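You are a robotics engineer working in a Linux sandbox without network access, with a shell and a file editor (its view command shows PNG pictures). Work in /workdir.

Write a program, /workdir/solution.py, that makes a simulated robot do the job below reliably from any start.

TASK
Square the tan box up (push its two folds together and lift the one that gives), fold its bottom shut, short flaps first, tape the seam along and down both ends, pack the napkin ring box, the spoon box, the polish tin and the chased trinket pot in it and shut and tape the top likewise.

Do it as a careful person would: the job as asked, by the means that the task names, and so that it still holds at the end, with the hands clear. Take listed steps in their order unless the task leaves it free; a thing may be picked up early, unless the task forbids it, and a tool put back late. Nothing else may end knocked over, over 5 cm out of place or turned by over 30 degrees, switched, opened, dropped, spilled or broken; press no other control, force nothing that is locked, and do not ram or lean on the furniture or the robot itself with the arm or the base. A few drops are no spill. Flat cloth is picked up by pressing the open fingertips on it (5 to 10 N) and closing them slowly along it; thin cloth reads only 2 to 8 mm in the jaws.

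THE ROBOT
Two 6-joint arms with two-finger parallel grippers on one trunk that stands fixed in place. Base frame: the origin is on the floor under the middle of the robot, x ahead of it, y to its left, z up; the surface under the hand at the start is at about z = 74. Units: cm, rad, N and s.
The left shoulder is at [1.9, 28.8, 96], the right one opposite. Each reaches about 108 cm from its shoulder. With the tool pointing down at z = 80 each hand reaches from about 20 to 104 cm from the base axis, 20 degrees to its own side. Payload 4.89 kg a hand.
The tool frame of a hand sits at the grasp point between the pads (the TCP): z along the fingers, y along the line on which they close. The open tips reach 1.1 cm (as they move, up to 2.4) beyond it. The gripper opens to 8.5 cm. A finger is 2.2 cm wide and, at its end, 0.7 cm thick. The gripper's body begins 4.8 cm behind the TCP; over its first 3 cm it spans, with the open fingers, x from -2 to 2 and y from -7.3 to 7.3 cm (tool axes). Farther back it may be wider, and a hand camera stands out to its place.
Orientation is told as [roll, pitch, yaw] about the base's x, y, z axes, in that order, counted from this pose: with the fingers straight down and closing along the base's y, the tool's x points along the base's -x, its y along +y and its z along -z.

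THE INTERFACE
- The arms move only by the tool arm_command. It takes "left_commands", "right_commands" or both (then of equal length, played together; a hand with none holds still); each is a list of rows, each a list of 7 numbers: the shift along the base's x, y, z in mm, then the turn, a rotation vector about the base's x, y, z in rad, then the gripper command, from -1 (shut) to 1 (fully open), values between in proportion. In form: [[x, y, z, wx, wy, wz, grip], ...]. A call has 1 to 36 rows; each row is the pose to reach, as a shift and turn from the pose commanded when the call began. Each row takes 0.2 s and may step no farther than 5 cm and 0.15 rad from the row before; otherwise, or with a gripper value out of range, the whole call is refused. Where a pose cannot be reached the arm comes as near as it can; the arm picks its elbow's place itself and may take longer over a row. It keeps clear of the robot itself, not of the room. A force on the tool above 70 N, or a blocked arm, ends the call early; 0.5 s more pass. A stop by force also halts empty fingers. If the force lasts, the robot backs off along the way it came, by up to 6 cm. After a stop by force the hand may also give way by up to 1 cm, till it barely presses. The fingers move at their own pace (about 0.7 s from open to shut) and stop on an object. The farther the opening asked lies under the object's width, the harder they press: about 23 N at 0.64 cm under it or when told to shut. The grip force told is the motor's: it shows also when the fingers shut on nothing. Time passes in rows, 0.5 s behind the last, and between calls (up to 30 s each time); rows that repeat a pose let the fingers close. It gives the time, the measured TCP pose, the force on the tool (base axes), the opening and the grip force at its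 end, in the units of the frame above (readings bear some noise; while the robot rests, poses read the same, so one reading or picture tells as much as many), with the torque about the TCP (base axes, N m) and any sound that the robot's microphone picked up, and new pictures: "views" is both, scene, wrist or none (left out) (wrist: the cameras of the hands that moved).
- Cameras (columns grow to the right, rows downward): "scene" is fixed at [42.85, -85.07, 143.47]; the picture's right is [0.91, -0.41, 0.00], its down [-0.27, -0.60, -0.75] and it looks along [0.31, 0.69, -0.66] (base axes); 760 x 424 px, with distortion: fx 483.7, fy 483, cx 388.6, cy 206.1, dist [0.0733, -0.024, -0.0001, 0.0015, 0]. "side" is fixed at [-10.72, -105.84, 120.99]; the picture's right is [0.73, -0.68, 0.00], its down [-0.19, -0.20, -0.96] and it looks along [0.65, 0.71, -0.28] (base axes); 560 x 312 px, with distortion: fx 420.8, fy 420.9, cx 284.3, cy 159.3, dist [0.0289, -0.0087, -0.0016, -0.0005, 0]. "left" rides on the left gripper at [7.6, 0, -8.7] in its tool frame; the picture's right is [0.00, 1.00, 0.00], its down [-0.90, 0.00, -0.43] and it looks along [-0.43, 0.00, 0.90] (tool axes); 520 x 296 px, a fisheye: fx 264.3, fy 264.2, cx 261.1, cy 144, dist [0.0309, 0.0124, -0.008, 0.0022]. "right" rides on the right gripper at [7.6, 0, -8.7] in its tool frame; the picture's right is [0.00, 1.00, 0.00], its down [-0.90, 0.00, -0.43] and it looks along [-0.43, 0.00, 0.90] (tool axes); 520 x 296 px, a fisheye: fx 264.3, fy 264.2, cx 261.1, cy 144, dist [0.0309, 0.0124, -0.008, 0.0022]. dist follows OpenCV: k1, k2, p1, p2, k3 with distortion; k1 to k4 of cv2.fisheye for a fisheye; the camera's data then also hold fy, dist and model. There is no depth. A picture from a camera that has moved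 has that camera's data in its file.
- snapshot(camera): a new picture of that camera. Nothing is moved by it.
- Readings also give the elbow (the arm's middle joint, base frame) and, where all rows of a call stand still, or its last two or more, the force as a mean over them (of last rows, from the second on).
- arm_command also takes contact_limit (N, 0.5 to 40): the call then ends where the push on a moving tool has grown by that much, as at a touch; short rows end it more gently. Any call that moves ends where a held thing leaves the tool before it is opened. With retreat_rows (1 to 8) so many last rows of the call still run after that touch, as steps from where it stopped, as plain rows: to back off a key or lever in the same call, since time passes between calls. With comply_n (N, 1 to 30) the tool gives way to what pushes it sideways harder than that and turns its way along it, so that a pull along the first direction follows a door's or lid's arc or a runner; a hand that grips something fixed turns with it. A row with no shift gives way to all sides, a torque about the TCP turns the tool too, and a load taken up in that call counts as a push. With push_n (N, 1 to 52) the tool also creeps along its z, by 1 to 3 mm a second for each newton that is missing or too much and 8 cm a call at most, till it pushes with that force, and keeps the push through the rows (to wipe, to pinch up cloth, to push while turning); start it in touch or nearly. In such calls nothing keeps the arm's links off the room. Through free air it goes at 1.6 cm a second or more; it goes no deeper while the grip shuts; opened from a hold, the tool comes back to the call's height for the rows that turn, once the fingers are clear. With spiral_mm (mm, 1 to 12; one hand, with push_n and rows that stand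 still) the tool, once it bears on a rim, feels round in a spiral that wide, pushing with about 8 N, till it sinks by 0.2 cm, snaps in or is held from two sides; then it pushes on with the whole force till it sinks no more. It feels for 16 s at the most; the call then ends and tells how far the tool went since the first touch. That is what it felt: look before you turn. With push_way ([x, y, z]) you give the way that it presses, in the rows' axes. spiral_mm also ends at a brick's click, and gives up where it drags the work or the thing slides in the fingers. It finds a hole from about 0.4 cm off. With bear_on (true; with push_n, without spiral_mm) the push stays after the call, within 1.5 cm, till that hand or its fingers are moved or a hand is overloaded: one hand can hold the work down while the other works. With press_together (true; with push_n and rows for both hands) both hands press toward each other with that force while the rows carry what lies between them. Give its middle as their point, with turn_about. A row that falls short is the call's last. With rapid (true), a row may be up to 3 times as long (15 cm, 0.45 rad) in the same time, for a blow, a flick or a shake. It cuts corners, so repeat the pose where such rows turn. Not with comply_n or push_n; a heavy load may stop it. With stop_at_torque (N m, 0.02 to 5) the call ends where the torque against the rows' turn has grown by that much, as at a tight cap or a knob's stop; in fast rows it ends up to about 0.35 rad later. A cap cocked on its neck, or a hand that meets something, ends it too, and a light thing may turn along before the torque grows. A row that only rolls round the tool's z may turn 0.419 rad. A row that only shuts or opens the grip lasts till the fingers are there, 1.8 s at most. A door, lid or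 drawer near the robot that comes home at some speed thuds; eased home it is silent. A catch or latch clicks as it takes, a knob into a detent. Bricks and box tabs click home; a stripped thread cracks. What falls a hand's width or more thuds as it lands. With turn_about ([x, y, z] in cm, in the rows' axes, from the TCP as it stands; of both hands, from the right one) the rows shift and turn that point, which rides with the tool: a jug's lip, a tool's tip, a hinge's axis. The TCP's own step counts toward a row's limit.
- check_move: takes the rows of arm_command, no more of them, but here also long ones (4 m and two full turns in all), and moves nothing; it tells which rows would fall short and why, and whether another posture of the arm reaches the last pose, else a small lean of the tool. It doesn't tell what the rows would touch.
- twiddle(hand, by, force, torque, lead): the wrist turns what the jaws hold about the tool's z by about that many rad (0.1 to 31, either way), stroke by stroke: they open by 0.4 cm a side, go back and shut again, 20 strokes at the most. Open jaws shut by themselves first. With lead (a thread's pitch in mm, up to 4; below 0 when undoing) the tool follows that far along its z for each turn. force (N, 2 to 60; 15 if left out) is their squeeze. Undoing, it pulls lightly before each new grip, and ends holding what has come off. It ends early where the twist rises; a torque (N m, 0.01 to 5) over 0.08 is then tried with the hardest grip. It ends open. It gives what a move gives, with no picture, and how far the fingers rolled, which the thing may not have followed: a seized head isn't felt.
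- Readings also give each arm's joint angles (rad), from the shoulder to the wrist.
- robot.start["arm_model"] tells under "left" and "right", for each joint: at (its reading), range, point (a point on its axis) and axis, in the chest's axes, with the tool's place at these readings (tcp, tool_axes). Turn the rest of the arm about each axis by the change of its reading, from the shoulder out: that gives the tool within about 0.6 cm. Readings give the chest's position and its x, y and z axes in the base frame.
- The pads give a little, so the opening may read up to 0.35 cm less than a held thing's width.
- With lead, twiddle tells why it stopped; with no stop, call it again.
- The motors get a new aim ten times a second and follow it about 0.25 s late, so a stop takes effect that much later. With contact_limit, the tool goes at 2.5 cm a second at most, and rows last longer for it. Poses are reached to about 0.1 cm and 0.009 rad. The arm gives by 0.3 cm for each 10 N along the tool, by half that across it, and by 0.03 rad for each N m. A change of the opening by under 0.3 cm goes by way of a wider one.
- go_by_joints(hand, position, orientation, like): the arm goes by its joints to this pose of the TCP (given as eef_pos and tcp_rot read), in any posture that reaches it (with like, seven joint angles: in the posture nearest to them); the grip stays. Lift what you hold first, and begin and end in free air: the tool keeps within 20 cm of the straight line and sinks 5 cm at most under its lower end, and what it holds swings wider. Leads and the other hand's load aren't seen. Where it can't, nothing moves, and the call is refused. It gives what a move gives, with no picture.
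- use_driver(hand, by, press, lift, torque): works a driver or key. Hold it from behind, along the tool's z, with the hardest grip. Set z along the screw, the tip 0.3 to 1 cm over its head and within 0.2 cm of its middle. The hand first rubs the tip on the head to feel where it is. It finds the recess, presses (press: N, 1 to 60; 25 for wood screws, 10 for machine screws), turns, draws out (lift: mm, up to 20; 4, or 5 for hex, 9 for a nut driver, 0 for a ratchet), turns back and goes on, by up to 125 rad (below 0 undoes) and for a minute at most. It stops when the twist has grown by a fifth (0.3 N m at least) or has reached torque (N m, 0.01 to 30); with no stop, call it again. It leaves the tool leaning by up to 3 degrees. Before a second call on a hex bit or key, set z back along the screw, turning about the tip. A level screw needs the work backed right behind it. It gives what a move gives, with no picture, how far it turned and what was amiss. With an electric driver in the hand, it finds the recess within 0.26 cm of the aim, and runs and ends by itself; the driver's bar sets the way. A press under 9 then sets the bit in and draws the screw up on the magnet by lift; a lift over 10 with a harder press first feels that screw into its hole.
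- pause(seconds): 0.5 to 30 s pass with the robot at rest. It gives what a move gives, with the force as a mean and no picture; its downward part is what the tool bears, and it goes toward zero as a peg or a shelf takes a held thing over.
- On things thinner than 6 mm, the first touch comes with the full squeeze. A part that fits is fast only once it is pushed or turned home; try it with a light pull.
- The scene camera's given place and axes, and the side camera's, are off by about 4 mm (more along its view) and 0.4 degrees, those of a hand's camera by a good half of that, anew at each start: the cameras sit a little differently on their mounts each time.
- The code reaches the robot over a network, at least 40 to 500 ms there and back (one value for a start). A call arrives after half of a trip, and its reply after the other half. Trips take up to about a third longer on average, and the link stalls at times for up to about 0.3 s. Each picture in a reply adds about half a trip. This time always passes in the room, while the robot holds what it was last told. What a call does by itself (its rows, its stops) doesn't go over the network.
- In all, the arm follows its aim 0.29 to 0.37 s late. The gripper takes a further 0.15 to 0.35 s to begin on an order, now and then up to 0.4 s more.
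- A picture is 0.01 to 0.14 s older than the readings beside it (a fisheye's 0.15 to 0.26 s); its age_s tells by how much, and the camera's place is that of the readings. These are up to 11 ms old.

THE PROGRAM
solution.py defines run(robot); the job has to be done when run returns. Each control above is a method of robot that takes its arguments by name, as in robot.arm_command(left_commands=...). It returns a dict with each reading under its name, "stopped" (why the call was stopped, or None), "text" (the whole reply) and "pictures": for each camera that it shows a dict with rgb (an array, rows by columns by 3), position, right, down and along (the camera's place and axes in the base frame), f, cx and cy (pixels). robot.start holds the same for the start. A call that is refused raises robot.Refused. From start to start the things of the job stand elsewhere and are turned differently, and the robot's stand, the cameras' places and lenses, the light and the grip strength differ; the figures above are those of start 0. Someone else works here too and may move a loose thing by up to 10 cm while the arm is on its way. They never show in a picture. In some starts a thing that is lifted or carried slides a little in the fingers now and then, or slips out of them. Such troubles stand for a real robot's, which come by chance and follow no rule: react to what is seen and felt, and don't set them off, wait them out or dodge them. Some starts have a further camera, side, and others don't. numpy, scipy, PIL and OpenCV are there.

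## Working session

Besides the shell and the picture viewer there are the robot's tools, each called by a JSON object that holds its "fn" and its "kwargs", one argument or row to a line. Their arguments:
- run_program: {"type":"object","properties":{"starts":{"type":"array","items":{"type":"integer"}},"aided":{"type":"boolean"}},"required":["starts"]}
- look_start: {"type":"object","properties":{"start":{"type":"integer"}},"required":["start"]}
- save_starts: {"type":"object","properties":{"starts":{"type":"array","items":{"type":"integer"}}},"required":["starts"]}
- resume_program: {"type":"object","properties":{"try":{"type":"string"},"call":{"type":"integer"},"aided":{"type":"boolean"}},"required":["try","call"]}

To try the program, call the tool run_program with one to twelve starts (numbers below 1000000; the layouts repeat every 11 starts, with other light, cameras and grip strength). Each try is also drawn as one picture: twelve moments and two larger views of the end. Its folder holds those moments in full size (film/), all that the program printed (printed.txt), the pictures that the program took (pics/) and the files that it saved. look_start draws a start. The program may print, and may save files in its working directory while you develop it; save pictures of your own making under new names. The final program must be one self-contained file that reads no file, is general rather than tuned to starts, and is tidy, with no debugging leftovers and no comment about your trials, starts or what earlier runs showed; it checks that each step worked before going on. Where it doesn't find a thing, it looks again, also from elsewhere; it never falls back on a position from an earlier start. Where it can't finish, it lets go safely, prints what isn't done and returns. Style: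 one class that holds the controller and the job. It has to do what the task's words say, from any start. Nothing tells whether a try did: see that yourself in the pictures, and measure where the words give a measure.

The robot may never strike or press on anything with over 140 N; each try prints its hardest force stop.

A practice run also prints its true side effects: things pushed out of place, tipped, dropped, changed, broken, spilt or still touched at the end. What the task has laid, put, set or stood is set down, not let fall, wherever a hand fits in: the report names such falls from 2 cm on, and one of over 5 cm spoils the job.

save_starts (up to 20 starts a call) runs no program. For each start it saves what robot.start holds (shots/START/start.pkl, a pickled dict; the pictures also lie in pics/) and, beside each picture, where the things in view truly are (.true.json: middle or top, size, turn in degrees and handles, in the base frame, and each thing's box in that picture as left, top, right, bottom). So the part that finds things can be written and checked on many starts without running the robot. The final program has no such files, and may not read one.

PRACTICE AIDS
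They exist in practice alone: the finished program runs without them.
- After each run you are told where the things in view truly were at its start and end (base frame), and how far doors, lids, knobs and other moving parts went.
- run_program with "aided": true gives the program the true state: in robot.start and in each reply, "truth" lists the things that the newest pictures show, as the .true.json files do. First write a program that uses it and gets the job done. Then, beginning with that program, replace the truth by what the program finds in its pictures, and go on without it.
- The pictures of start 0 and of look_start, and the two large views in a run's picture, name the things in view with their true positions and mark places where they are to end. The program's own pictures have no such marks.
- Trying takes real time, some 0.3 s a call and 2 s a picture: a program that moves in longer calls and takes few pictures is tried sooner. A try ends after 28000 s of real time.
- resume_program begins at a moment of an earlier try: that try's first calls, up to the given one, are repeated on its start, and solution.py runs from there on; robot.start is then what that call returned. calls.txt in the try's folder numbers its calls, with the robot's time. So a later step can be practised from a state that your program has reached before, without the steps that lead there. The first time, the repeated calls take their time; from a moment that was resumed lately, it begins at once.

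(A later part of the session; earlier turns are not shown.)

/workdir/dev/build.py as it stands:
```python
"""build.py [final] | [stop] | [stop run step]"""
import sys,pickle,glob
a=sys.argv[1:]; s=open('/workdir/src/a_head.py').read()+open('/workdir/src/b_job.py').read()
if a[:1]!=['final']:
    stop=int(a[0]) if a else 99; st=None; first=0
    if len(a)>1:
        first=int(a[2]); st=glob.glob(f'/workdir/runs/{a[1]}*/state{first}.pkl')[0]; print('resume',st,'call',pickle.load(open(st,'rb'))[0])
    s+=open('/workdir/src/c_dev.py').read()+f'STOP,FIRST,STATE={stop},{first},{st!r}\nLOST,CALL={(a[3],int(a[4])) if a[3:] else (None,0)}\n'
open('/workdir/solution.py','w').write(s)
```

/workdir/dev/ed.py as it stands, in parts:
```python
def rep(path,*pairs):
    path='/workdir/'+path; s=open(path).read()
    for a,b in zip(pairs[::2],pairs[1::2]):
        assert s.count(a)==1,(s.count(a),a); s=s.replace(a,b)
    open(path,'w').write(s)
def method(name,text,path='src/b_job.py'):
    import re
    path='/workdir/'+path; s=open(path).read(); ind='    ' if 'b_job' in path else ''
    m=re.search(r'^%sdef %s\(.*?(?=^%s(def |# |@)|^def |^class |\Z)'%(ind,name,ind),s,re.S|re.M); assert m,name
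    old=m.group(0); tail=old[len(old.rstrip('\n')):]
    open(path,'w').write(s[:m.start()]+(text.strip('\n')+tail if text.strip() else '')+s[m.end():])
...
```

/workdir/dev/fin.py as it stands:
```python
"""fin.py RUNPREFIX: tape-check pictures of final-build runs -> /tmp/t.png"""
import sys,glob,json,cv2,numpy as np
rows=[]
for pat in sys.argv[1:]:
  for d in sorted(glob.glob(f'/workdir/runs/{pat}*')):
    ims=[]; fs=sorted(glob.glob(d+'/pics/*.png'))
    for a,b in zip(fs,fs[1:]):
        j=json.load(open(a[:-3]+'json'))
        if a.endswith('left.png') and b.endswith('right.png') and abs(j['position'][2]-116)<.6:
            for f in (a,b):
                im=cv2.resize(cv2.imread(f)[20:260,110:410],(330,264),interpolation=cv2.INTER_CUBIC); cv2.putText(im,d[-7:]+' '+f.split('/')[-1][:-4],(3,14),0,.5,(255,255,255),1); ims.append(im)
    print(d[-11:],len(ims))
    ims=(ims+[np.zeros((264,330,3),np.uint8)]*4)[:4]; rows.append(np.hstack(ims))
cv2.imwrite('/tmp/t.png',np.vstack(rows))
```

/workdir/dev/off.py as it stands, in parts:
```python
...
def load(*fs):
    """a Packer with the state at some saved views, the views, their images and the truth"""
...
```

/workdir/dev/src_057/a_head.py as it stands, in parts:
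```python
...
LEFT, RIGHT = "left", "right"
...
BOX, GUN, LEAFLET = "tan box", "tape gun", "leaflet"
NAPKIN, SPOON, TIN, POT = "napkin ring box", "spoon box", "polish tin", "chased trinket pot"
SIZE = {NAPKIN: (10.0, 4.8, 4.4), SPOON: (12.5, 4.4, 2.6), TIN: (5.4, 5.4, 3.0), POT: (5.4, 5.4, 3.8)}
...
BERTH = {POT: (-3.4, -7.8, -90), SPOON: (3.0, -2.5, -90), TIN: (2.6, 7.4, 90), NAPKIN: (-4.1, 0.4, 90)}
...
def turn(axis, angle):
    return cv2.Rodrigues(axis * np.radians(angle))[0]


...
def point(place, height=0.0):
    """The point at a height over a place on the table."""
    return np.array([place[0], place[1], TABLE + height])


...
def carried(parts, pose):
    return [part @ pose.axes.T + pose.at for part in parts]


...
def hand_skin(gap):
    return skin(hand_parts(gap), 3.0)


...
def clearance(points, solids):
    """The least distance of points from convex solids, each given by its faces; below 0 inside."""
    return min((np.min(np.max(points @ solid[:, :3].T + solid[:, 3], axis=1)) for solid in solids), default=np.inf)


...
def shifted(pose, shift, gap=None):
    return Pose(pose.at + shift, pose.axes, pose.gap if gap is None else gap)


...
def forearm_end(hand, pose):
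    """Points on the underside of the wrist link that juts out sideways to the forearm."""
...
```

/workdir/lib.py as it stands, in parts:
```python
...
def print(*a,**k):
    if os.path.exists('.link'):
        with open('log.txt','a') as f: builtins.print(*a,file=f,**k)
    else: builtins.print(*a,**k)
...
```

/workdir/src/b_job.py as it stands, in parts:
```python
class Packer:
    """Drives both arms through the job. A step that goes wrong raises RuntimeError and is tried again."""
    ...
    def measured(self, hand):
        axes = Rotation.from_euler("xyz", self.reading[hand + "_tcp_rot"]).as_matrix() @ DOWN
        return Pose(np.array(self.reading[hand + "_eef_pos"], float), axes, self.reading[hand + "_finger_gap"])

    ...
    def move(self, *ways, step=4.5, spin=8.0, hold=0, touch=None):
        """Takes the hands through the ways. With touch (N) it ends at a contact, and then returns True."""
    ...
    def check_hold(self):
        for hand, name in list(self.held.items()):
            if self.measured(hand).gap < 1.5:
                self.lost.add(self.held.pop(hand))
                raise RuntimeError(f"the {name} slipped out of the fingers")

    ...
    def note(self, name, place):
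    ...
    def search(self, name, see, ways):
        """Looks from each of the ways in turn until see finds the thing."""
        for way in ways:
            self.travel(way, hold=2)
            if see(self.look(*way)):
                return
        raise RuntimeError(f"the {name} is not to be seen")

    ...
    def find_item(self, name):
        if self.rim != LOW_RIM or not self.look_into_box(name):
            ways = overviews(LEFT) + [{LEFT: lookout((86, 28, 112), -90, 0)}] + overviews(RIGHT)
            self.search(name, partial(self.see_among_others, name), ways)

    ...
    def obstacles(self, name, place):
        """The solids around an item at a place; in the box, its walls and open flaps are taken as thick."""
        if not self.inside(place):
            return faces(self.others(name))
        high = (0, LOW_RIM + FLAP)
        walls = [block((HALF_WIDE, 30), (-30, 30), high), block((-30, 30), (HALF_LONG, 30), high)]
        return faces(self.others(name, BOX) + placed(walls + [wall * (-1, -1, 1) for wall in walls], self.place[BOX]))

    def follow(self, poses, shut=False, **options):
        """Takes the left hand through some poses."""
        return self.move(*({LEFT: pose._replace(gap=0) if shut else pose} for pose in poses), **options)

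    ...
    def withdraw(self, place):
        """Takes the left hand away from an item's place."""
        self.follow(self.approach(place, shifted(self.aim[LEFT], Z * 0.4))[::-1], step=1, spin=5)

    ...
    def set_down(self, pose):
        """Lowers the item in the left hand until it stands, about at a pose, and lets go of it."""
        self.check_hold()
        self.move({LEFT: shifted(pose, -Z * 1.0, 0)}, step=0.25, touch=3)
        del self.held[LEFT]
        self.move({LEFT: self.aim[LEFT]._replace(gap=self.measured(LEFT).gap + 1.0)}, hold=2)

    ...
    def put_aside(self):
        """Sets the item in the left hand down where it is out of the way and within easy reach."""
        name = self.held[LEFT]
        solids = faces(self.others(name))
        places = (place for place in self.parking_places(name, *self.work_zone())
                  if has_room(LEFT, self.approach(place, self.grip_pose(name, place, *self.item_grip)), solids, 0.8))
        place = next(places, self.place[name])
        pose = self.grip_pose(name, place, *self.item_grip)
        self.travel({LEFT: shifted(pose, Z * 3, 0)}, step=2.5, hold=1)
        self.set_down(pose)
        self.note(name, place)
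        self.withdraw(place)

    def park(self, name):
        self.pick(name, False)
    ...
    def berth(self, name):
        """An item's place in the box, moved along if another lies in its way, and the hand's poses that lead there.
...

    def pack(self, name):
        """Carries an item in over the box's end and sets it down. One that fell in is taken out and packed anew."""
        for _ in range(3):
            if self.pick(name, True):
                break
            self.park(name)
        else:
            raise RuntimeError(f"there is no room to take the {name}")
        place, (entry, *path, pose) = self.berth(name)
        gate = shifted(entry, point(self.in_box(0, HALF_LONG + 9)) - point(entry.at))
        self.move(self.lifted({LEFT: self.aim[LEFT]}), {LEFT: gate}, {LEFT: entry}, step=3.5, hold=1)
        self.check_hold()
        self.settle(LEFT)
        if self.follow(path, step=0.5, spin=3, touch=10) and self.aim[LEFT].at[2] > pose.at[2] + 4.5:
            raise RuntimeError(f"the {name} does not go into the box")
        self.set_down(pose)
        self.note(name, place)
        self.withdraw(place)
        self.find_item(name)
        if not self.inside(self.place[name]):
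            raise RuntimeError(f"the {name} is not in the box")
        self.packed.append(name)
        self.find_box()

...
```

View /tmp/t.png

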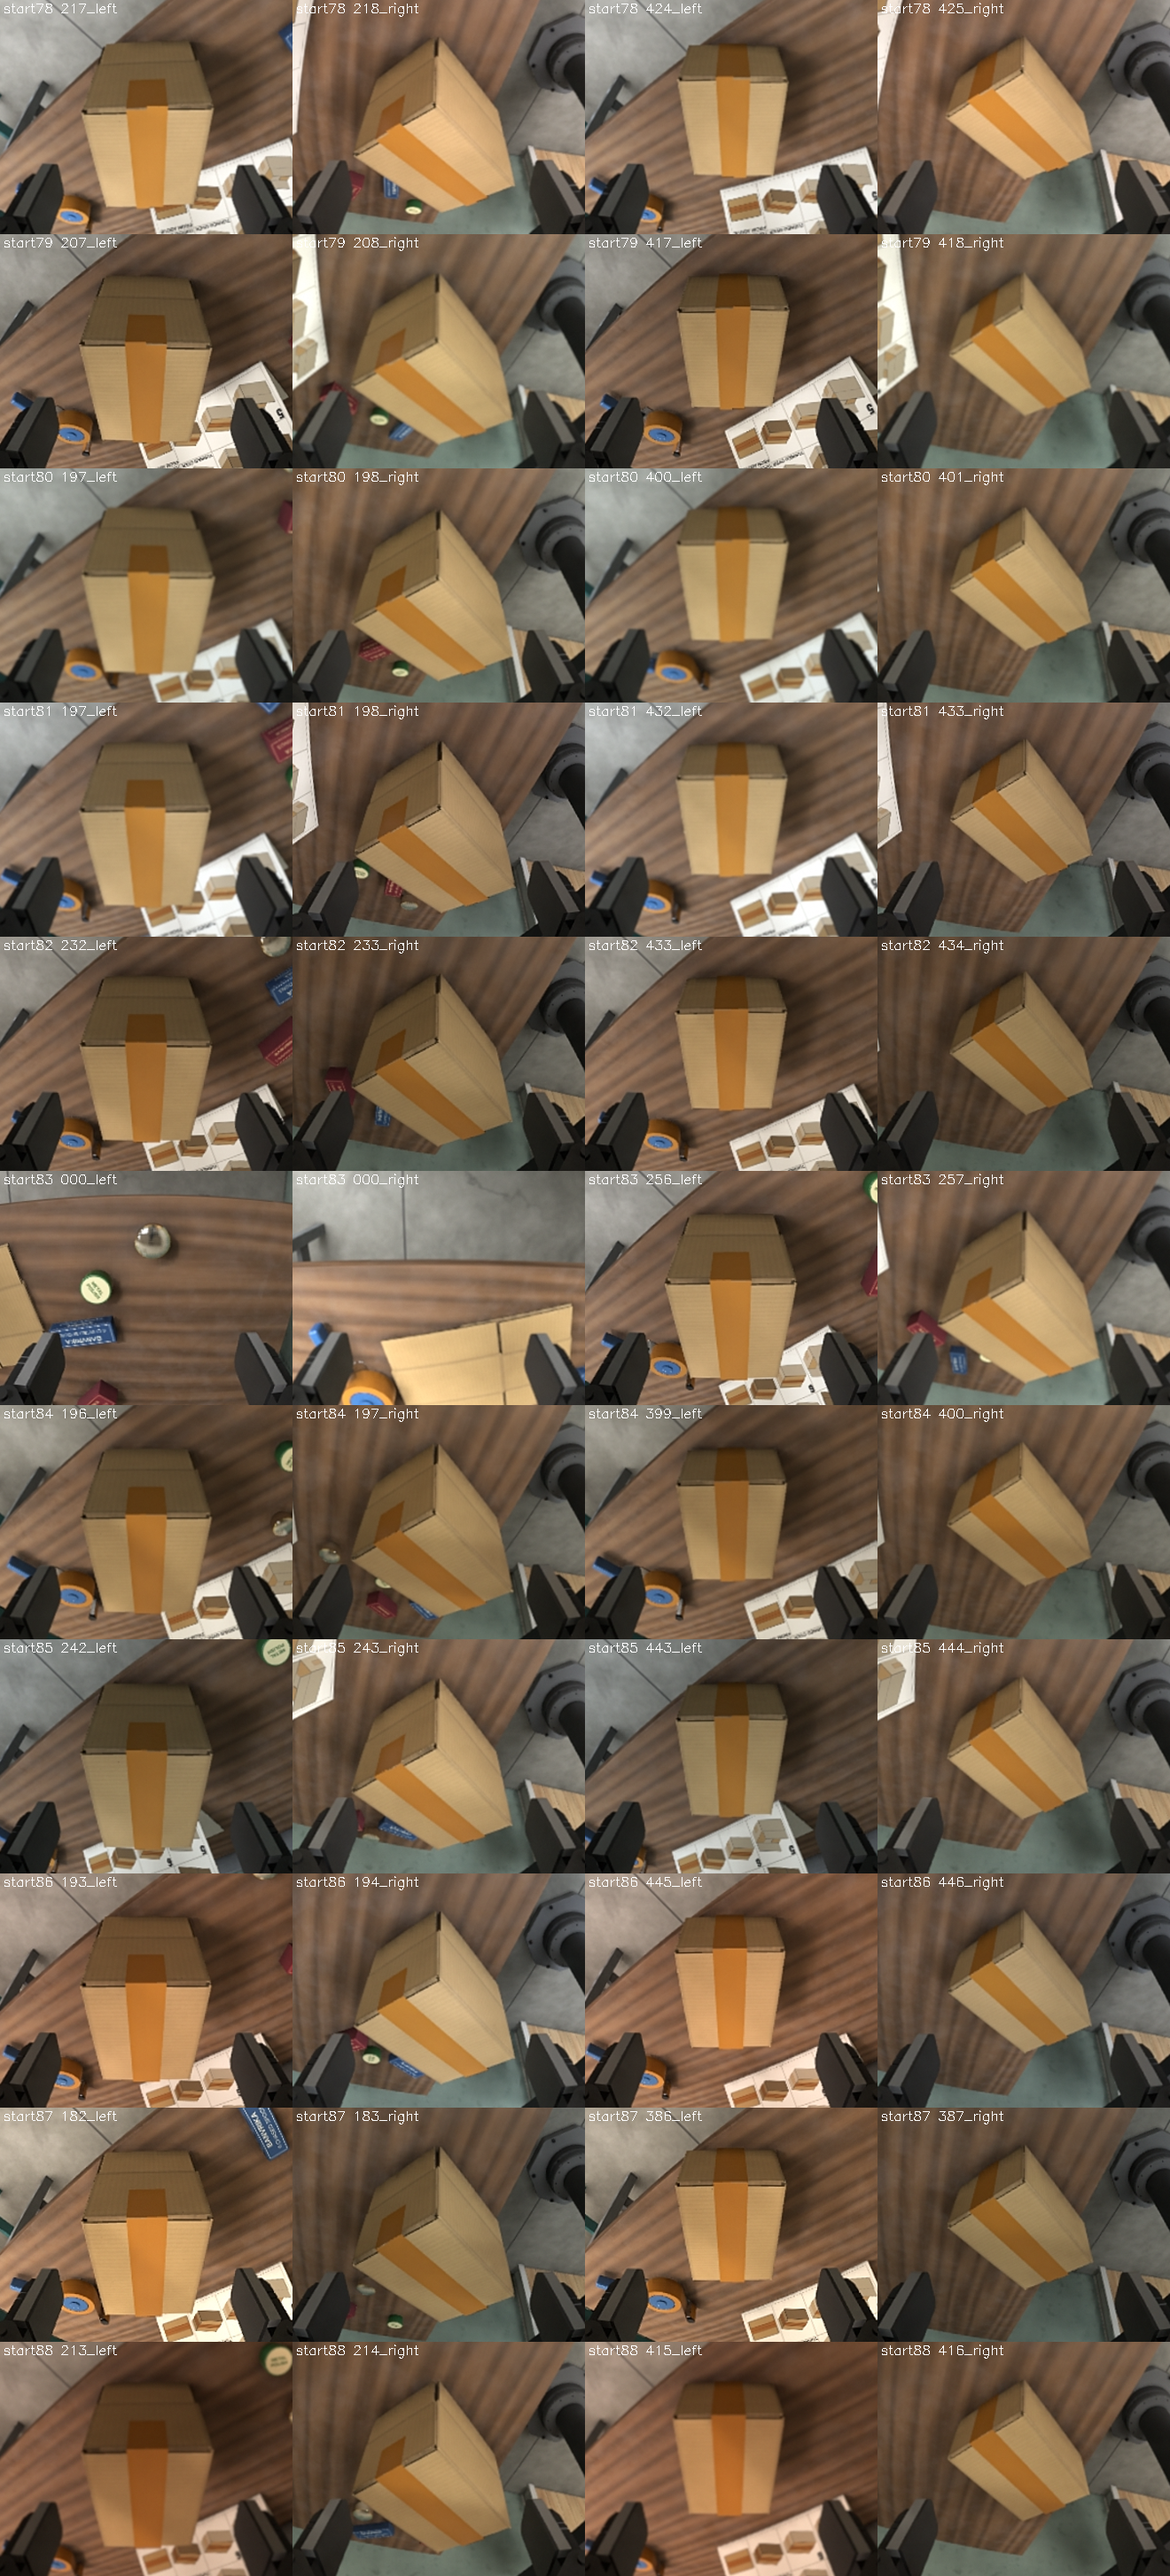

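View /tmp/in.png

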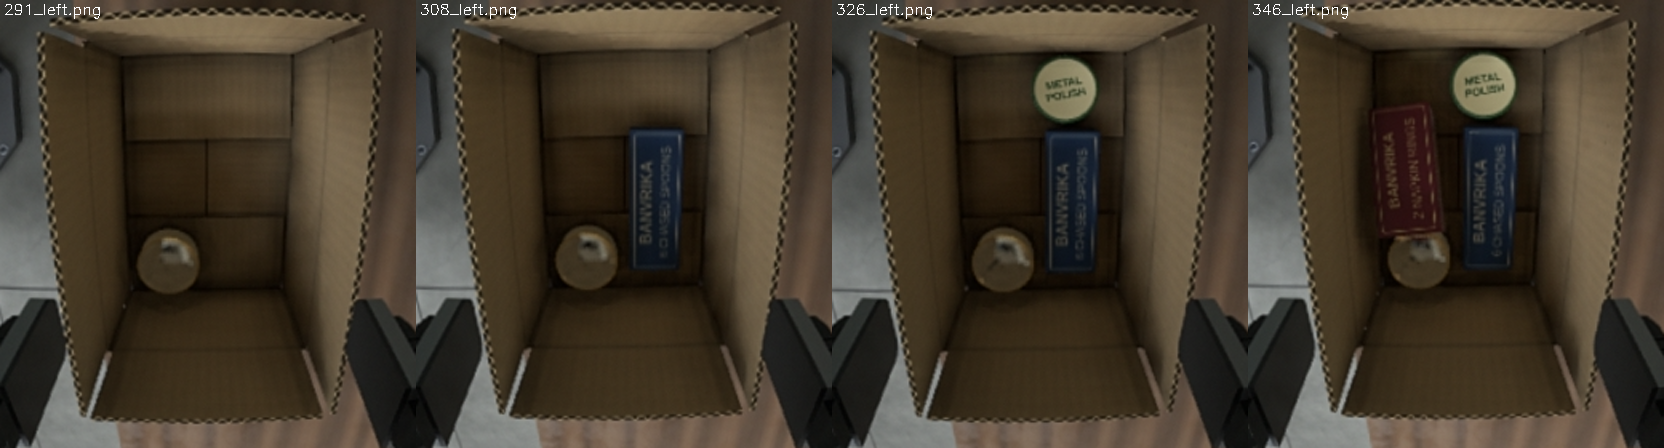

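```bash
cd /workdir && python3 - <<'E'
import numpy as np
D={78:((64.6,-4.5),(82.7,-17.8),(71.3,-13.7),(77.0,-9.7),(69.4,-4.7),(78.0,-18.2)),
79:((64.4,-4.2),(81.9,-18.1),(70.8,-13.5),(77.2,-10.1),(68.9,-4.8),(77.3,-18.2)),
80:((65.3,-4.2),(82.6,-18.3),(71.0,-14.0),(77.4,-9.8),(70.0,-4.6),(78.2,-18.4)),
81:((64.6,-4.0),(82.0,-18.0),(69.9,-13.5),(77.0,-10.2),(68.0,-4.4),(77.3,-18.1)),
82:((64.4,-4.0),(82.1,-17.7),(70.1,-13.4),(76.9,-10.5),(68.5,-4.4),(77.4,-18.1)),
83:((64.3,0),(82.0,-13.7),(70.7,-9.3),(77.0,-5.8),(68.7,-0.3),(77.2,-13.5)),
84:((64.3,-3.2),(81.8,-17.0),(70.3,-13.3),(76.8,-9.5),(68.7,-4.3),(77.5,-17.5)),
85:((65.5,-3.5),(82.9,-17.5),(70.9,-13.1),(77.3,-9.7),(69.4,-4.2),(77.6,-17.6)),
86:((65.2,-4.4),(83.1,-17.8),(70.7,-13.5),(77.5,-9.9),(69.2,-4.7),(77.5,-19.0)),
87:((65.4,-4.1),(82.9,-18.0),(71.7,-14.0),(77.2,-9.6),(69.6,-4.4),(78.3,-18.1)),
88:((64.2,-4.3),(82.0,-17.7),(70.6,-13.2),(76.8,-9.8),(68.9,-5.2),(77.7,-18.1))}
print('napkin(-4.1,.4) spoon(3,-2.5) tin(2.6,7.4) pot(-3.4,-7.8)')
for k,v in D.items():
    v=np.array(v); c=(v[0]+v[1])/2; a=(v[0]-v[1]); a/=np.linalg.norm(a); x=np.array([a[1],-a[0]])
    p=(v[2:]-c)@np.c_[x,a]; print(k,np.round(p,1).tolist(),'gap n-p %.1f s-t %.1f s-wall %.1f'%(p[0,1]-5-p[3,1]-2.7,p[2,1]-2.7-p[1,1]-6.25,p[1,1]-6.25+11))
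E
for s in 67 68 69 70 71 72 73 74 75 76 77; do echo $s; grep -E "SEE (chased|napkin|spoon|polish)" runs/057_start$s/log.txt | tail -4 | cut -c1-70 | tr '\n' '|'; echo; grep -B1 "pack/set_down" runs/057_start$s/log.txt | grep -E "set_down.*stopped|follow" | cut -c1-75 | tail -2; done
```

```text
napkin(-4.1,.4) spoon(3,-2.5) tin(2.6,7.4) pot(-3.4,-7.8)
78 [[-3.4, 0.4], [3.2, -1.8], [2.7, 7.2], [-3.1, -7.7]] gap n-p 0.4 s-t 0.1 s-wall 2.9
79 [[-3.3, 0.4], [3.3, -2.5], [2.3, 7.3], [-2.9, -7.6]] gap n-p 0.3 s-t 0.8 s-wall 2.2
80 [[-4.0, 0.5], [3.3, -1.8], [2.7, 7.3], [-2.9, -7.8]] gap n-p 0.7 s-t 0.1 s-wall 3.0
81 [[-4.1, 1.1], [2.9, -2.4], [1.8, 8.3], [-3.0, -7.6]] gap n-p 0.9 s-t 1.7 s-wall 2.4
82 [[-3.9, 0.9], [2.5, -2.7], [2.2, 7.7], [-3.2, -7.7]] gap n-p 0.9 s-t 1.4 s-wall 2.1
83 [[-3.4, 0.4], [3.2, -2.4], [2.5, 7.5], [-2.8, -7.3]] gap n-p 0.0 s-t 1.0 s-wall 2.3
84 [[-4.2, 0.2], [2.8, -2.6], [1.9, 7.0], [-3.1, -8.1]] gap n-p 0.6 s-t 0.6 s-wall 2.2
85 [[-4.1, 0.9], [2.6, -1.9], [1.9, 7.7], [-3.4, -7.1]] gap n-p 0.3 s-t 0.7 s-wall 2.8
86 [[-4.0, 1.3], [3.0, -2.0], [2.2, 7.8], [-4.3, -7.4]] gap n-p 1.0 s-t 0.8 s-wall 2.8
87 [[-3.8, 0.1], [3.0, -1.5], [2.4, 7.7], [-2.9, -7.6]] gap n-p 0.0 s-t 0.2 s-wall 3.3
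88 [[-3.3, 0.7], [3.2, -2.2], [2.1, 6.8], [-2.9, -7.9]] gap n-p 0.9 s-t 0.1 s-wall 2.5
67
   SEE napkin ring box [70.89 -5.94 90.89] c=0.90 |   SEE spoon box [77.95 -7.73 87.68] c=0.72 |   SEE polish tin [76.71  0.5   0.  ] c=0.82 |   SEE chased trinket pot [ 71.77 -13.86   0.  ] c=0.86 |
302 [744] pack/follow l [72.1 -5.5 83.3] F[0 1 0] g4.7
303 [748] pack/set_down l [72.1 -5.6 79.8] F[ 0 -1  0] g4.7 stopped in row 
68
   SEE napkin ring box [69.05 -6.35 90.41] c=0.90 |   SEE spoon box [76.45 -8.88 86.61] c=0.77 |   SEE polish tin [75.31  0.21  0.  ] c=0.86 |   SEE chased trinket pot [ 69.91 -14.6    0.  ] c=0.82 |
269 [678] pack/follow l [70.8 -6.3 83.2] F[ 0 -1  0] g4.7
270 [682] pack/set_down l [70.8 -6.4 79.6] F[1 0 1] g4.7 stopped in row 17 
69
   SEE napkin ring box [69.89 -6.34 88.27] c=0.91 |   SEE spoon box [76.64 -8.46 86.85] c=0.82 |   SEE polish tin [75.61  0.68  0.  ] c=0.94 |   SEE chased trinket pot [ 70.42 -14.67   0.  ] c=0.70 |
252 [664] pack/follow l [71.6 -6.6 83.1] F[ 1  0 -1] g4.8
253 [667] pack/set_down l [71.5 -6.6 80. ] F[0 0 0] g4.8 stopped in row 15 
70
   SEE napkin ring box [68.73 -5.79 87.91] c=0.90 |   SEE spoon box [75.91 -9.5  86.52] c=0.72 |   SEE polish tin [75.15  1.11  0.  ] c=0.84 |   SEE chased trinket pot [ 69.46 -14.27   0.  ] c=0.85 |
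258 [669] pack/follow l [70.7 -6.2 83.1] F[0 0 0] g4.7
259 [673] pack/set_down l [70.7 -6.2 79.8] F[0 1 1] g4.7 stopped in row 16 
71
   SEE napkin ring box [69.08 -6.43 88.77] c=0.91 |   SEE spoon box [75.63 -9.68 85.67] c=0.72 |   SEE polish tin [74.7   0.33  0.  ] c=0.91 |   SEE chased trinket pot [ 69.17 -14.53   0.  ] c=0.88 |
291 [692] pack/follow l [70.5 -6.4 83.2] F[ 0  0 -1] g4.7
292 [696] pack/set_down l [70.6 -6.4 80. ] F[-1  0  0] g4.7 stopped in row 
72
   SEE napkin ring box [69.6  -1.59 90.4 ] c=0.90 |   SEE spoon box [76.19 -5.11 87.58] c=0.69 |   SEE polish tin [75.01  5.41  0.  ] c=0.85 |   SEE chased trinket pot [69.85 -9.66  0.  ] c=0.80 |
273 [658] pack/follow l [70.6 -1.7 83. ] F[ 0  0 -1] g4.7
274 [662] pack/set_down l [70.7 -1.6 79.8] F[0 0 1] g4.7 stopped in row 16 
73
   SEE napkin ring box [69.1  -3.6  89.97] c=0.90 |   SEE spoon box [76.17 -7.86 86.58] c=0.76 |   SEE polish tin [75.1   3.16  0.  ] c=0.83 |   SEE chased trinket pot [ 69.98 -12.64   0.  ] c=0.86 |
241 [662] pack/follow l [70.8 -4.3 83.2] F[1 0 0] g4.7
242 [666] pack/set_down l [70.8 -4.3 79.5] F[-1  0  0] g4.7 stopped in row 
74
   SEE napkin ring box [70.41 -5.31 89.93] c=0.91 |   SEE spoon box [77.73 -6.95 87.84] c=0.76 |   SEE polish tin [77.05  1.67  0.  ] c=0.93 |   SEE chased trinket pot [ 71.43 -13.62   0.  ] c=0.87 |
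299 [756] pack/follow l [72.  -5.6 83.2] F[ 0  0 -2] g4.7
300 [760] pack/set_down l [72.  -5.6 79.8] F[-1  0  0] g4.7 stopped in row 
75
   SEE napkin ring box [69.29 -7.3  90.42] c=0.89 |   SEE spoon box [76.55 -8.84 87.34] c=0.77 |   SEE polish tin [76.14 -0.04  0.  ] c=0.87 |   SEE chased trinket pot [ 70.42 -14.68   0.  ] c=0.84 |
250 [615] pack/follow l [71.  -6.5 83.1] F[ 0  0 -2] g4.7
251 [619] pack/set_down l [71.1 -6.5 79.7] F[0 0 0] g4.7 stopped in row 16 
76
   SEE napkin ring box [70.74 -7.36 89.69] c=0.89 |   SEE spoon box [77.46 -7.95 88.26] c=0.78 |   SEE polish tin [76.69  0.56  0.  ] c=0.96 |   SEE chased trinket pot [ 70.94 -14.65   0.  ] c=0.92 |
302 [757] pack/follow l [71.6 -6.4 83.4] F[ 0  0 -1] g4.7
303 [761] pack/set_down l [71.7 -6.4 79.7] F[0 0 0] g4.7 stopped in row 17 
77
   SEE napkin ring box [68.72 -6.35 90.66] c=0.90 |   SEE spoon box [ 75.86 -10.05  84.85] c=0.69 |   SEE polish tin [74.98  0.78  0.  ] c=0.89 |   SEE chased trinket pot [ 70.28 -14.91   0.  ] c=0.91 |
270 [668] pack/follow l [70.6 -6.6 83.2] F[ 0  1 -1] g4.7
271 [672] pack/set_down l [70.7 -6.6 79.8] F[-1  0  0] g4.7 stopped in row 
```

```bash
cd /workdir && cp solution.py dev/final_058.py && cat dev/ed.py | head -30; cat dev/off.py; cat src/c_dev.py | tail -30
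```

```text
def rep(path,*pairs):
    path='/workdir/'+path; s=open(path).read()
    for a,b in zip(pairs[::2],pairs[1::2]):
        assert s.count(a)==1,(s.count(a),a); s=s.replace(a,b)
    open(path,'w').write(s)
def method(name,text,path='src/b_job.py'):
    import re
    path='/workdir/'+path; s=open(path).read(); ind='    ' if 'b_job' in path else ''
    m=re.search(r'^%sdef %s\(.*?(?=^%s(def |# |@)|^def |^class |\Z)'%(ind,name,ind),s,re.S|re.M); assert m,name
    old=m.group(0); tail=old[len(old.rstrip('\n')):]
    open(path,'w').write(s[:m.start()]+(text.strip('\n')+tail if text.strip() else '')+s[m.end():])
B='src/b_job.py'; A='src/a_head.py'
import sys,pickle,glob; sys.path[:0]=['/workdir/dev']
G={}; exec(open('/workdir/src/a_head.py').read()+open('/workdir/src/b_job.py').read(),G); globals().update({k:v for k,v in G.items() if k[0]!='_'})
np.set_printoptions(precision=2,suppress=True,linewidth=200)
def load(*fs):
    """a Packer with the state at some saved views, the views, their images and the truth"""
    j=Packer.__new__(Packer); j.wood={}; j.place={}; j.shape={}; V=[]; I=[]; T={}; P={}
    j.measured=lambda h:P[h]
    for f in fs:
        f=glob.glob('/workdir/runs/'+f+'*.pkl')[0]; d=pickle.load(open(f,'rb')); h=f[:-4].split('_')[-1]
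        j.robot=type('R',(),{'snapshot':staticmethod(lambda camera:d['r'])}); P[h]=Pose(*d['pose']); j.wood[h]=d['wood']; j.rim=d['rim']; j.packed=d['packed']
        V.append(j.view(h)); I.append(np.uint8(straightened(d['r']['pictures'][h])[0][...,::-1]).copy()); T.update({t['name']:t for t in d['r'].get('truth') or []})
    for n,p in d['place'].items(): j.note(n,np.r_[p,0][:4] if n==GUN else p)
    j.lost=set(); st=pickle.load(open(sorted(glob.glob(f[:f.rindex('/')]+'/state*.pkl'))[-1],'rb'))[1]; j.table,j.bench=st['table'],st['bench']
    return j,V,I,T
def draw(im,v,parts,col=(0,255,255)): cv2.drawContours(im,cv2.findContours(outline(v,parts),cv2.RETR_LIST,cv2.CHAIN_APPROX_NONE)[0],-1,col,1)
        if t and name!=BOX: tr=f"TRUE {(t['handles'][0] if name==GUN else t['centre'])} {t['yaw']} {t['tilt']}"
        if name==BOX and T:
            W={k.split()[2] if k!=BOX else 'front':np.array(v['centre']) for k,v in T.items() if k==BOX or k.endswith('wall')}
            mid=[(W[a]+W[b])/2 for a,b in(('front','back'),('left','right')) if a in W and b in W]
            tr=f"TRUE {mid[0] if mid and s.rim else W.get('front',W)} {t and t['yaw']+90} "+' '.join(k[8:].replace(' flap','').replace(' bottom','B').replace(' top','T').replace(' wall','W')+'=%g'%v['now'] for k,v in sorted(T.items()) if 'now' in v and abs(v['now'])>.5 and 'back wall' not in k)
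        log(f'   SEE {name} {p} c={c:.2f}',tr)
        if c>least: s.note(name,p); s.lost.discard(name)
        return c>least
    def see_grip(s,g):
        ok=super().see_grip(g); g=s.grip; pose=s.measured(RIGHT); axes=pose.axes@facing(180,-g[3]).T; v=list(s.pics.values())[-1][2]
        s.draw([(v,0)],[(q-g[:3])@axes.T+pose.at for q in gun_blue()]); t=s.robot.T.get('blue tape gun')
        log('   GRIP',g,*([axes.T@(np.array(x)-pose.at)+(g[0],0,.4) for x in (t['handles'][0],t['centre'])] if t else []),ok); return ok
    def steps(s):
        def go(i,text,f):
            st={k:v for k,v in s.__dict__.items() if k not in('robot','reading','pics')}; st['aim']={h:tuple(p) for h,p in s.aim.items()}
            if not os.path.exists(f'state{i}.pkl'): pickle.dump((s.robot.n,st),open(f'state{i}.pkl','wb'))
            log(f'=== step {i} {text} (call {s.robot.n}) {time.strftime("%H:%M:%S")}')
            try: f()
            except RuntimeError as e: log('!!! TROUBLE',e); raise
        S=super().steps()
        return [(t,partial(go,i,t,f if i<STOP else lambda:0)) for i,(t,f) in enumerate(S)][FIRST:STOP+1]
def run(robot):
    global CALL0
    CALL0=0
    if STATE: CALL0,st=pickle.load(open(STATE,'rb'))
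    d=Dev(robot)
    if STATE: d.__dict__.update(st); d.aim={h:Pose(*p) for h,p in d.aim.items()}; d.gun_home=np.r_[d.gun_home,0][:4]; d.note(GUN,np.r_[d.place[GUN],0][:4])
    if LOST:
        d.aim={h:d.measured(h) for h in SIDE}; d.lost={LOST}; d.robot.n=CALL; d.back_off(); d.take_stock()
    d.run()
```

```bash
cd /workdir && cat > dev/t_b.py <<'E'
from off import *
j=Packer.__new__(Packer); st=pickle.load(open('/workdir/runs/057_start75/state11.pkl','rb'))[1]; j.__dict__.update(st)
def room(name):
    place,path=j.berth(name); solids=j.obstacles(name,j.place[BOX]); c=[]
    for pose in path:
        for gap in (SIZE[name][1],SIZE[name][1]+1):
            pts=np.vstack(carried([hand_skin(round(gap,1))],pose)+[forearm_end(LEFT,pose)]); c.append(clearance(pts,solids))
    return ((point(place)-point(j.place[BOX]))@turn(Z,j.place[BOX][2]))[:2],np.array(c)
for a in (-2,-2.5,-2.8,-3.1,-3.5,-4):
    BERTH[SPOON]=(3.0,a,-90); print(a,*room(SPOON))
BERTH[SPOON]=(3,-2.5,-90)
st=pickle.load(open('/workdir/runs/057_start75/state12.pkl','rb'))[1]; j.__dict__.update(st)
for a in (7.4,8.2): BERTH[TIN]=(2.6,a,90); print(a,*room(TIN))
st=pickle.load(open('/workdir/runs/057_start75/state13.pkl','rb'))[1]; j.__dict__.update(st)
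for a in (.4,.7,1.2,2,2.5): BERTH[NAPKIN]=(-4.1,a,90); print(a,*room(NAPKIN))
E
python3 dev/t_b.py
python3 - <<'E'
import glob,re,numpy as np
out={}
for f in sorted(glob.glob('/workdir/runs/05[1237]*/log.txt')):
    L=open(f).read().split('\n')
    for a,b in zip(L,L[1:]):
        if ' pack/follow ' in a and ' pack/set_down ' in b:
            z=lambda l:float(re.search(r' l \[(.*?)\]',l).group(1).split()[2])
            g=re.search(r' g([\d.]+)',b).group(1)
            out.setdefault(round(float(g)*3)/3,[]).append((round(z(b)-(z(a)-3.5),1),f[-10:-8],'stopped' in a))
for g,v in out.items(): v.sort(); print(round(g,1),len(v),v[:2],v[-5:])
E
```

```text
-2 [ 3. -2.] [4.1  4.13 0.8  0.74 0.53 0.24 0.33 0.24]
-2.5 [ 3.  -1.8] [4.1  4.13 0.8  0.74 0.53 0.24 0.53 0.24]
-2.8 [ 3.  -2.1] [4.1  4.13 0.8  0.74 0.53 0.24 0.23 0.23]
-3.1 [ 3.  -1.7] [4.1  4.13 0.8  0.74 0.53 0.24 0.53 0.24]
-3.5 [ 3.  -2.1] [4.1  4.13 0.8  0.74 0.53 0.24 0.23 0.23]
-4 [ 3.  -1.9] [4.1  4.13 0.8  0.74 0.53 0.24 0.43 0.24]
7.4 [2.6 7.4] [4.07 3.8  0.74 0.7  0.51 0.09 0.51 0.09]
8.2 [2.6 8.2] [3.73 3.8  0.74 0.7  0.51 0.09 0.51 0.09]
0.4 [-4.1  0.4] [ 4.97  5.14  0.77  0.72  0.56  0.16 -0.01 -0.45]
0.7 [-4.1  0.7] [ 4.97  5.14  0.77  0.72  0.56  0.16 -0.01 -0.45]
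1.2 [-4.1  1.2] [ 4.97  5.14  0.77  0.72  0.56  0.16 -0.02 -0.46]
2 [-4.1  2. ] [ 4.97  5.14  0.77  0.72  0.56  0.16 -0.02 -0.46]
2.5 [-4.1  2.5] [ 4.97  5.14  0.77  0.72  0.56  0.16 -0.03 -0.47]
5.3 86 [(-0.5, '44', False), (-0.5, '53', False)] [(0.5, '60', False), (0.6, '74', False), (1.6, '62', False), (1.9, '76', False), (2.0, '75', False)]
4.3 43 [(-0.4, '56', False), (-0.4, '76', False)] [(0.4, '37', False), (0.4, '40', False), (0.5, '35', False), (0.5, '61', False), (0.5, '68', False)]
4.7 43 [(-0.3, '54', False), (-0.2, '36', False)] [(0.5, '59', False), (0.5, '62', False), (0.5, '63', False), (0.6, '46', False), (1.4, '66', False)]
```

```bash
cd /workdir && python3 - <<'E'
import sys; sys.path.insert(0,'dev')
from ed import *
method('set_down','''
    def lower(self, pose):
        """Lowers the item in the left hand toward a pose until it bears. False if it bears well above that."""
        self.check_hold()
        self.move({LEFT: shifted(pose, -Z * 1.0, 0)}, step=0.25, touch=3)
        return self.aim[LEFT].at[2] < pose.at[2] + 1

    def let_go_of_item(self, place):
        self.note(self.held.pop(LEFT), place)
        self.move({LEFT: self.aim[LEFT]._replace(gap=self.measured(LEFT).gap + 1.0)}, hold=2)
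        self.withdraw(place)
''')
rep(B,'''        self.set_down(pose)
        self.note(name, place)
        self.withdraw(place)

''','''        self.lower(pose)
        self.let_go_of_item(place)

''','''        self.set_down(pose)
        self.note(name, place)
        self.withdraw(place)
        self.find_item(name)
''','''        self.stow(place, pose)
        self.find_item(name)
''','''    def pack(self, name):
''','''    def stow(self, place, pose):
        """Sets the item in the left hand down in the box, farther along if it lands on a neighbour."""
        onward = turn(Z, self.place[BOX][2]) @ Y * 0.7
        for nudges_left in (2, 1, 0):
            if self.lower(pose) or not nudges_left:
                break
            place, pose = place + onward, shifted(pose, onward)
            self.follow([shifted(self.aim[LEFT], Z), shifted(self.aim[LEFT], Z + onward)], step=0.3, touch=6)
        self.let_go_of_item(place)

    def pack(self, name):
''')
E
grep -n set_down src/*.py
python3 dev/build.py 13 057_start75 12
```

```text
resume /workdir/runs/057_start75/state12.pkl call 225
```

{"fn": "resume_program", "kwargs": {
  "try": "057_start75",
  "call": 225,
  "aided": false
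}}

```text
start 75: the program ran to its end; ended at 592 s after 18 calls; force stops 0; side effects: none; picture: runs/059_start75/film.png
truly, at the start (base frame, cm): tan box middle [81.5, -12.5, 74.2], turned -90.0 degrees; napkin ring box middle [92.8, 5.6, 76.2], turned -109.0 degrees; tan box inside top [76.5, -12.5, 81.8], turned -90.0 degrees; spoon box middle [73.9, 26.4, 75.3], turned 142.0 degrees; polish tin middle [85.1, 23.8, 75.5], turned 87.0 degrees; chased trinket pot middle [72.3, 2.1, 75.9], turned 171.0 degrees; tan box back bottom flap middle [72.1, -27.5, 75.1], turned to 0.0 degrees (shut 90.0, open 0.0); tan box right bottom flap middle [72.5, -31.0, 74.4], turned to -0.0 degrees (shut 90.0, open 0.0); tan box back wall middle [81.5, -27.5, 75.1], turned to 178.0 degrees (shut 90.0, open 0.0); tan box right wall middle [81.5, -31.0, 74.4], turned to 2.0 degrees (shut 90.0, open 0.0); tan box front bottom flap middle [72.1, -12.5, 74.2], turned to 0.0 degrees (shut 90.0, open 0.0); tan box left bottom flap middle [72.5, -9.0, 74.8], turned to 0.0 degrees (shut 90.0, open 0.0); tan box back top flap middle [90.9, -27.5, 75.1], turned to 0.0 degrees (shut 90.0, open 0.0); tan box right top flap middle [90.5, -31.0, 74.4], turned to -0.0 degrees (shut 90.0, open 0.0); tan box left wall middle [81.5, -9.0, 74.8], turned to 2.0 degrees (shut 90.0, open 0.0); blue tape gun middle [83.9, -53.6, 76.9], turned 10.0 degrees
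truly, at the end (base frame, cm): tan box middle [81.1, -7.1, 79.7], turned -90.0 degrees; napkin ring box middle [92.2, 13.8, 76.2], turned -49.0 degrees; tan box inside top [73.4, -7.2, 74.8], turned -90.0 degrees; spoon box middle [76.3, -8.8, 76.0], turned 90.0 degrees; polish tin middle [75.5, 0.6, 76.2], turned 177.0 degrees; chased trinket pot middle [70.5, -14.5, 76.6], turned 99.0 degrees; tan box left top flap middle [73.3, 4.2, 88.7], turned to 0.0 degrees (shut 90.0, open 0.0); tan box right top flap middle [73.5, -18.2, 88.7], turned to -0.0 degrees (shut 90.0, open 0.0); tan box back top flap middle [65.8, -6.9, 89.1], turned to 1.2 degrees (shut 90.0, open 0.0); tan box front top flap middle [81.1, -7.1, 89.1], turned to -0.5 degrees (shut 90.0, open 0.0); tan box left wall middle [73.3, 4.2, 79.7], turned to 91.2 degrees (shut 90.0, open 0.0); tan box right wall middle [73.5, -18.2, 79.7], turned to 91.2 degrees (shut 90.0, open 0.0); tan box back wall middle [65.7, -6.9, 79.7], turned to 88.8 degrees (shut 90.0, open 0.0)
truly, parts that move: tan box back bottom flap turns from 90 (shut) to 0 (open) degrees: 0 at the start, 0 to 90.5 on the way, 90.2 at the end; tan box right bottom flap turns from 90 (shut) to 0 (open) degrees: -0 at the start, -0 to 158.6 on the way, 90 at the end; tan box back wall turns from 90 (shut) to 0 (open) degrees: 178 at the start, 45 to 178 on the way, 88.8 at the end; tan box right wall turns from 90 (shut) to 0 (open) degrees: 2 at the start, 2 to 135 on the way, 91.2 at the end; tan box front bottom flap turns from 90 (shut) to 0 (open) degrees: 0 at the start, -0.1 to 90.6 on the way, 90.3 at the end; tan box left bottom flap turns from 90 (shut) to 0 (open) degrees: 0 at the start, 0 to 156.7 on the way, 90 at the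 end; tan box back top flap turns from 90 (shut) to 0 (open) degrees: 0 at the start, -0.3 to 1.3 on the way, 1.2 at the end; tan box right top flap turns from 90 (shut) to 0 (open) degrees: -0 at the start, -0 to -0 on the way, -0 at the end
The box is packed, and taped at the bottom and the top.
```

```bash
cd /workdir && cut -c1-150 $(ls -d runs/059*)/log.txt; sed -i "s/if a.endswith('left.png')/if '000_' not in a and a.endswith('left.png')/" dev/fin.py; python3 dev/fin.py 058_start83
```

```text
=== step 12 pack the polish tin (call 225) 02:21:06
226 [545] pack/pick/travel l [81.7 23.6 85.4] F[0 0 0] g7.5
   SEE polish tin [85.39 23.78  0.  ] c=0.94 
228 [546] pack/pick/follow l [83.2 23.9 82. ] F[-1  1  0] g7.5
229 [549] pack/pick/follow l [85.1 23.7 76.9] F[-1  1  0] g7.5
230 [552] pack/pick/follow l [85.1 23.7 77. ] F[0 0 2] g5.4
231 [553] pack/pick/follow l [85.2 23.8 78.9] F[0 0 0] g5.4
232 [559] pack l [73.4 -0.1 98.6] F[ 0 -1 -1] g5.4
233 [567] pack/follow l [75.2 -0.  81.9] F[ 0  0 -1] g5.4
234 [569] pack/stow/lower l [75.3 -0.1 80.3] F[0 1 0] g5.4 stopped in row 8 (left hand): the force on the tool changed by as much as was asked; the co
235 [571] pack/stow/follow l [75.3  0.6 81.4] F[ 0 -1 -2] g5.4
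236 [575] pack/stow/lower l [75.2  0.6 78.2] F[ 0 -1  1] g5.4 stopped in row 15 (left hand): the force on the tool changed by as much as was asked; th
237 [576] pack/stow/let_go_of_item l [75.2  0.6 78.2] F[0 0 0] g6.4
238 [582] pack/stow/let_go_of_item/withdraw/follow l [73.4  0.6 99.2] F[ 0  0 -1] g6.4
239 [588] pack/find_item/look_into_box/travel l [ 73.4  -6.6 102.4] F[0 0 0] g8.5
   SEE spoon box [76.21 -9.1  90.57] c=0.76 
   SEE polish tin [75.59  0.39  0.  ] c=0.84 
   SEE chased trinket pot [ 70.43 -14.54   0.  ] c=0.83 
241 [591] pack/find_box/travel l [ 60.6  11.  117.4] F[-1  0  0] g8.5 r [ 60.6 -25.4 117.5] F[0 0 0] g8.5
   SEE tan box [73.46 -7.09  0.06  0.    3.35  1.64  0.9   2.26] c=0.95 
=== step 13 pack the napkin ring box (call 243) 02:21:44
058_start83 4
```

View /tmp/t.png

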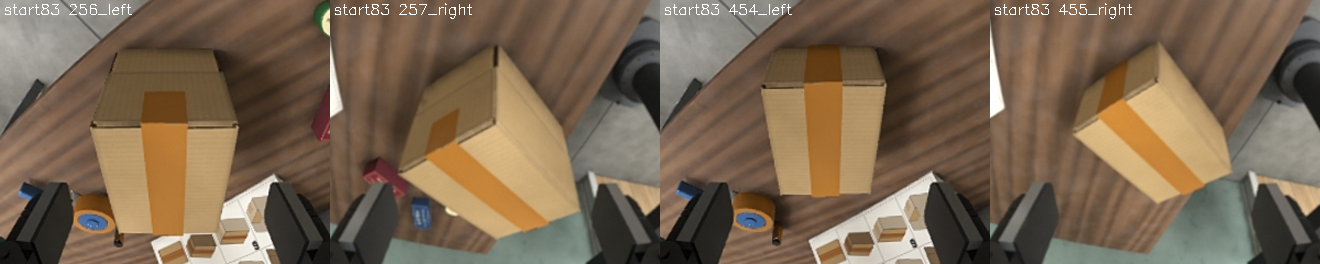

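```bash
cd /workdir && python3 dev/build.py && tail -2 solution.py
```

```text
STOP,FIRST,STATE=99,0,None
LOST,CALL=(None, 0)
```

{"fn": "run_program", "kwargs": {
  "starts": [89,90,91,92,93,94,95,96,97,98,99],
  "aided": false
}}

```text
start 89: the simulator could not run this start; take another

start 90: the simulator could not run this start; take another

start 91: the simulator could not run this start; take another

start 92: the simulator could not run this start; take another

start 93: the simulator could not run this start; take another

start 94: the simulator could not run this start; take another

start 95: the simulator could not run this start; take another

start 96: the simulator could not run this start; take another

start 97: the simulator could not run this start; take another

start 98: the simulator could not run this start; take another

start 99: the simulator could not run this start; take another
```

```bash
cd /workdir; ls -d runs/06* 2>/dev/null; for d in runs/060*; do echo $d $(ls $d 2>/dev/null | wc -l); done; df -h /workdir /tmp; du -sh runs; python3 -m py_compile solution.py && echo compiles
```

```text
runs/060_start89
runs/060_start90
runs/060_start91
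runs/060_start92
runs/060_start93
runs/060_start94
runs/060_start95
runs/060_start96
runs/060_start97
runs/060_start98
runs/060_start99
runs/060_start89 66
runs/060_start90 60
runs/060_start91 62
runs/060_start92 58
runs/060_start93 66
runs/060_start94 64
runs/060_start95 54
runs/060_start96 57
runs/060_start97 58
runs/060_start98 56
runs/060_start99 60
Filesystem      Size  Used Avail Use% Mounted on
/dev/vda        252G  8.1G   74G  10% /
/dev/vda        252G  8.1G   74G  10% /
6.5G	runs
compiles
```

```bash
cd /workdir && for d in runs/060*; do echo "$d $(stat -c %y $d/log.txt | cut -c12-19) $(tail -1 $d/log.txt | cut -c1-140)"; done; ls runs/060_start89 | grep -v "^v\|state"; cat runs/060_start89/printed.txt 2>/dev/null | tail; free -g; ps aux --sort=-rss | head -5 | cut -c1-150
```

```text
runs/060_start89 02:31:01 142 [347] tape/lay_tape/begin_strip/roll_to r [ 85.5 -20.4 111.7] F[ 4 -3 -3] g2.2 heard: rip
runs/060_start90 02:31:01 133 [336] tape/lay_tape/begin_strip/roll_to r [ 83.6 -20.9 113. ] F[ 0  0 -4] g2.2
runs/060_start91 02:30:58 144 [356] tape/lay_tape/finish_strip/roll_to r [ 73.8 -13.  113.2] F[1 0 5] g2.2
runs/060_start92 02:30:59 130 [319] tape/lay_tape/begin_strip/roll_to r [ 73.8 -11.2 113.2] F[ 1 -1  3] g2.2 heard: rip, rip
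runs/060_start93 02:31:01 155 [380] tape/lay_tape/begin_strip/roll_to r [ 83.4 -19.5 113. ] F[0 0 0] g2.2
runs/060_start94 02:31:01 153 [352] tape/lay_tape/finish_strip/roll_to r [ 56.7   4.2 108.8] F[0 0 5] g2.2 heard: rip, rip
runs/060_start95 02:30:59 121 [307] tape/lay_tape/finish_strip/roll_to r [ 53.    6.  101.7] F[-4  3 -5] g2.2
runs/060_start96 02:30:51 132 [318] fold_long_flaps/fold/fold_flaps l [75.9 -7.9 96. ] F[1 3 6] g0.0 r [ 72.5 -14.5  96. ] F[-2 -2  7] g0.0
runs/060_start97 02:31:00 130 [322] tape/lay_tape/follow l [77.6 -3.7 96. ] F[0 0 0] g0.0
runs/060_start98 02:30:57 126 [330] tape/lay_tape/finish_strip/roll_to r [ 69.8  -6.9 112.6] F[ 1 -1  5] g2.2 heard: rip, rip
runs/060_start99 02:31:02 151 [367] tape/lay_tape/finish_strip/roll_to r [ 50.2   5.9 101.1] F[-4  3 -4] g2.2 heard: rip
log.txt
pics
printed.txt
solution.py
Trying again, because the spoon box slipped out of the fingers.
Trying again, because the polish tin slipped out of the fingers.
               total        used        free      shared  buff/cache   available
Mem:               3           0           3           0           0           3
Swap:              0           0           0
USER       PID %CPU %MEM    VSZ   RSS TTY      STAT START   TIME COMMAND
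root         1  0.4  0.3  68036 14864 ?        S<Ll Dec22   3:37 /process_api --firecracker-init --addr 0.0.0.0:2024 --max-ws-buffer-size 32768 --bloc
agent    22736  0.0  0.1   7112  4232 ?        R    02:31   0:00 ps aux --sort=-rss
agent      444  0.0  0.0   6200  3596 ?        Ss   Dec22   0:01 bash /dev/fd/3
```

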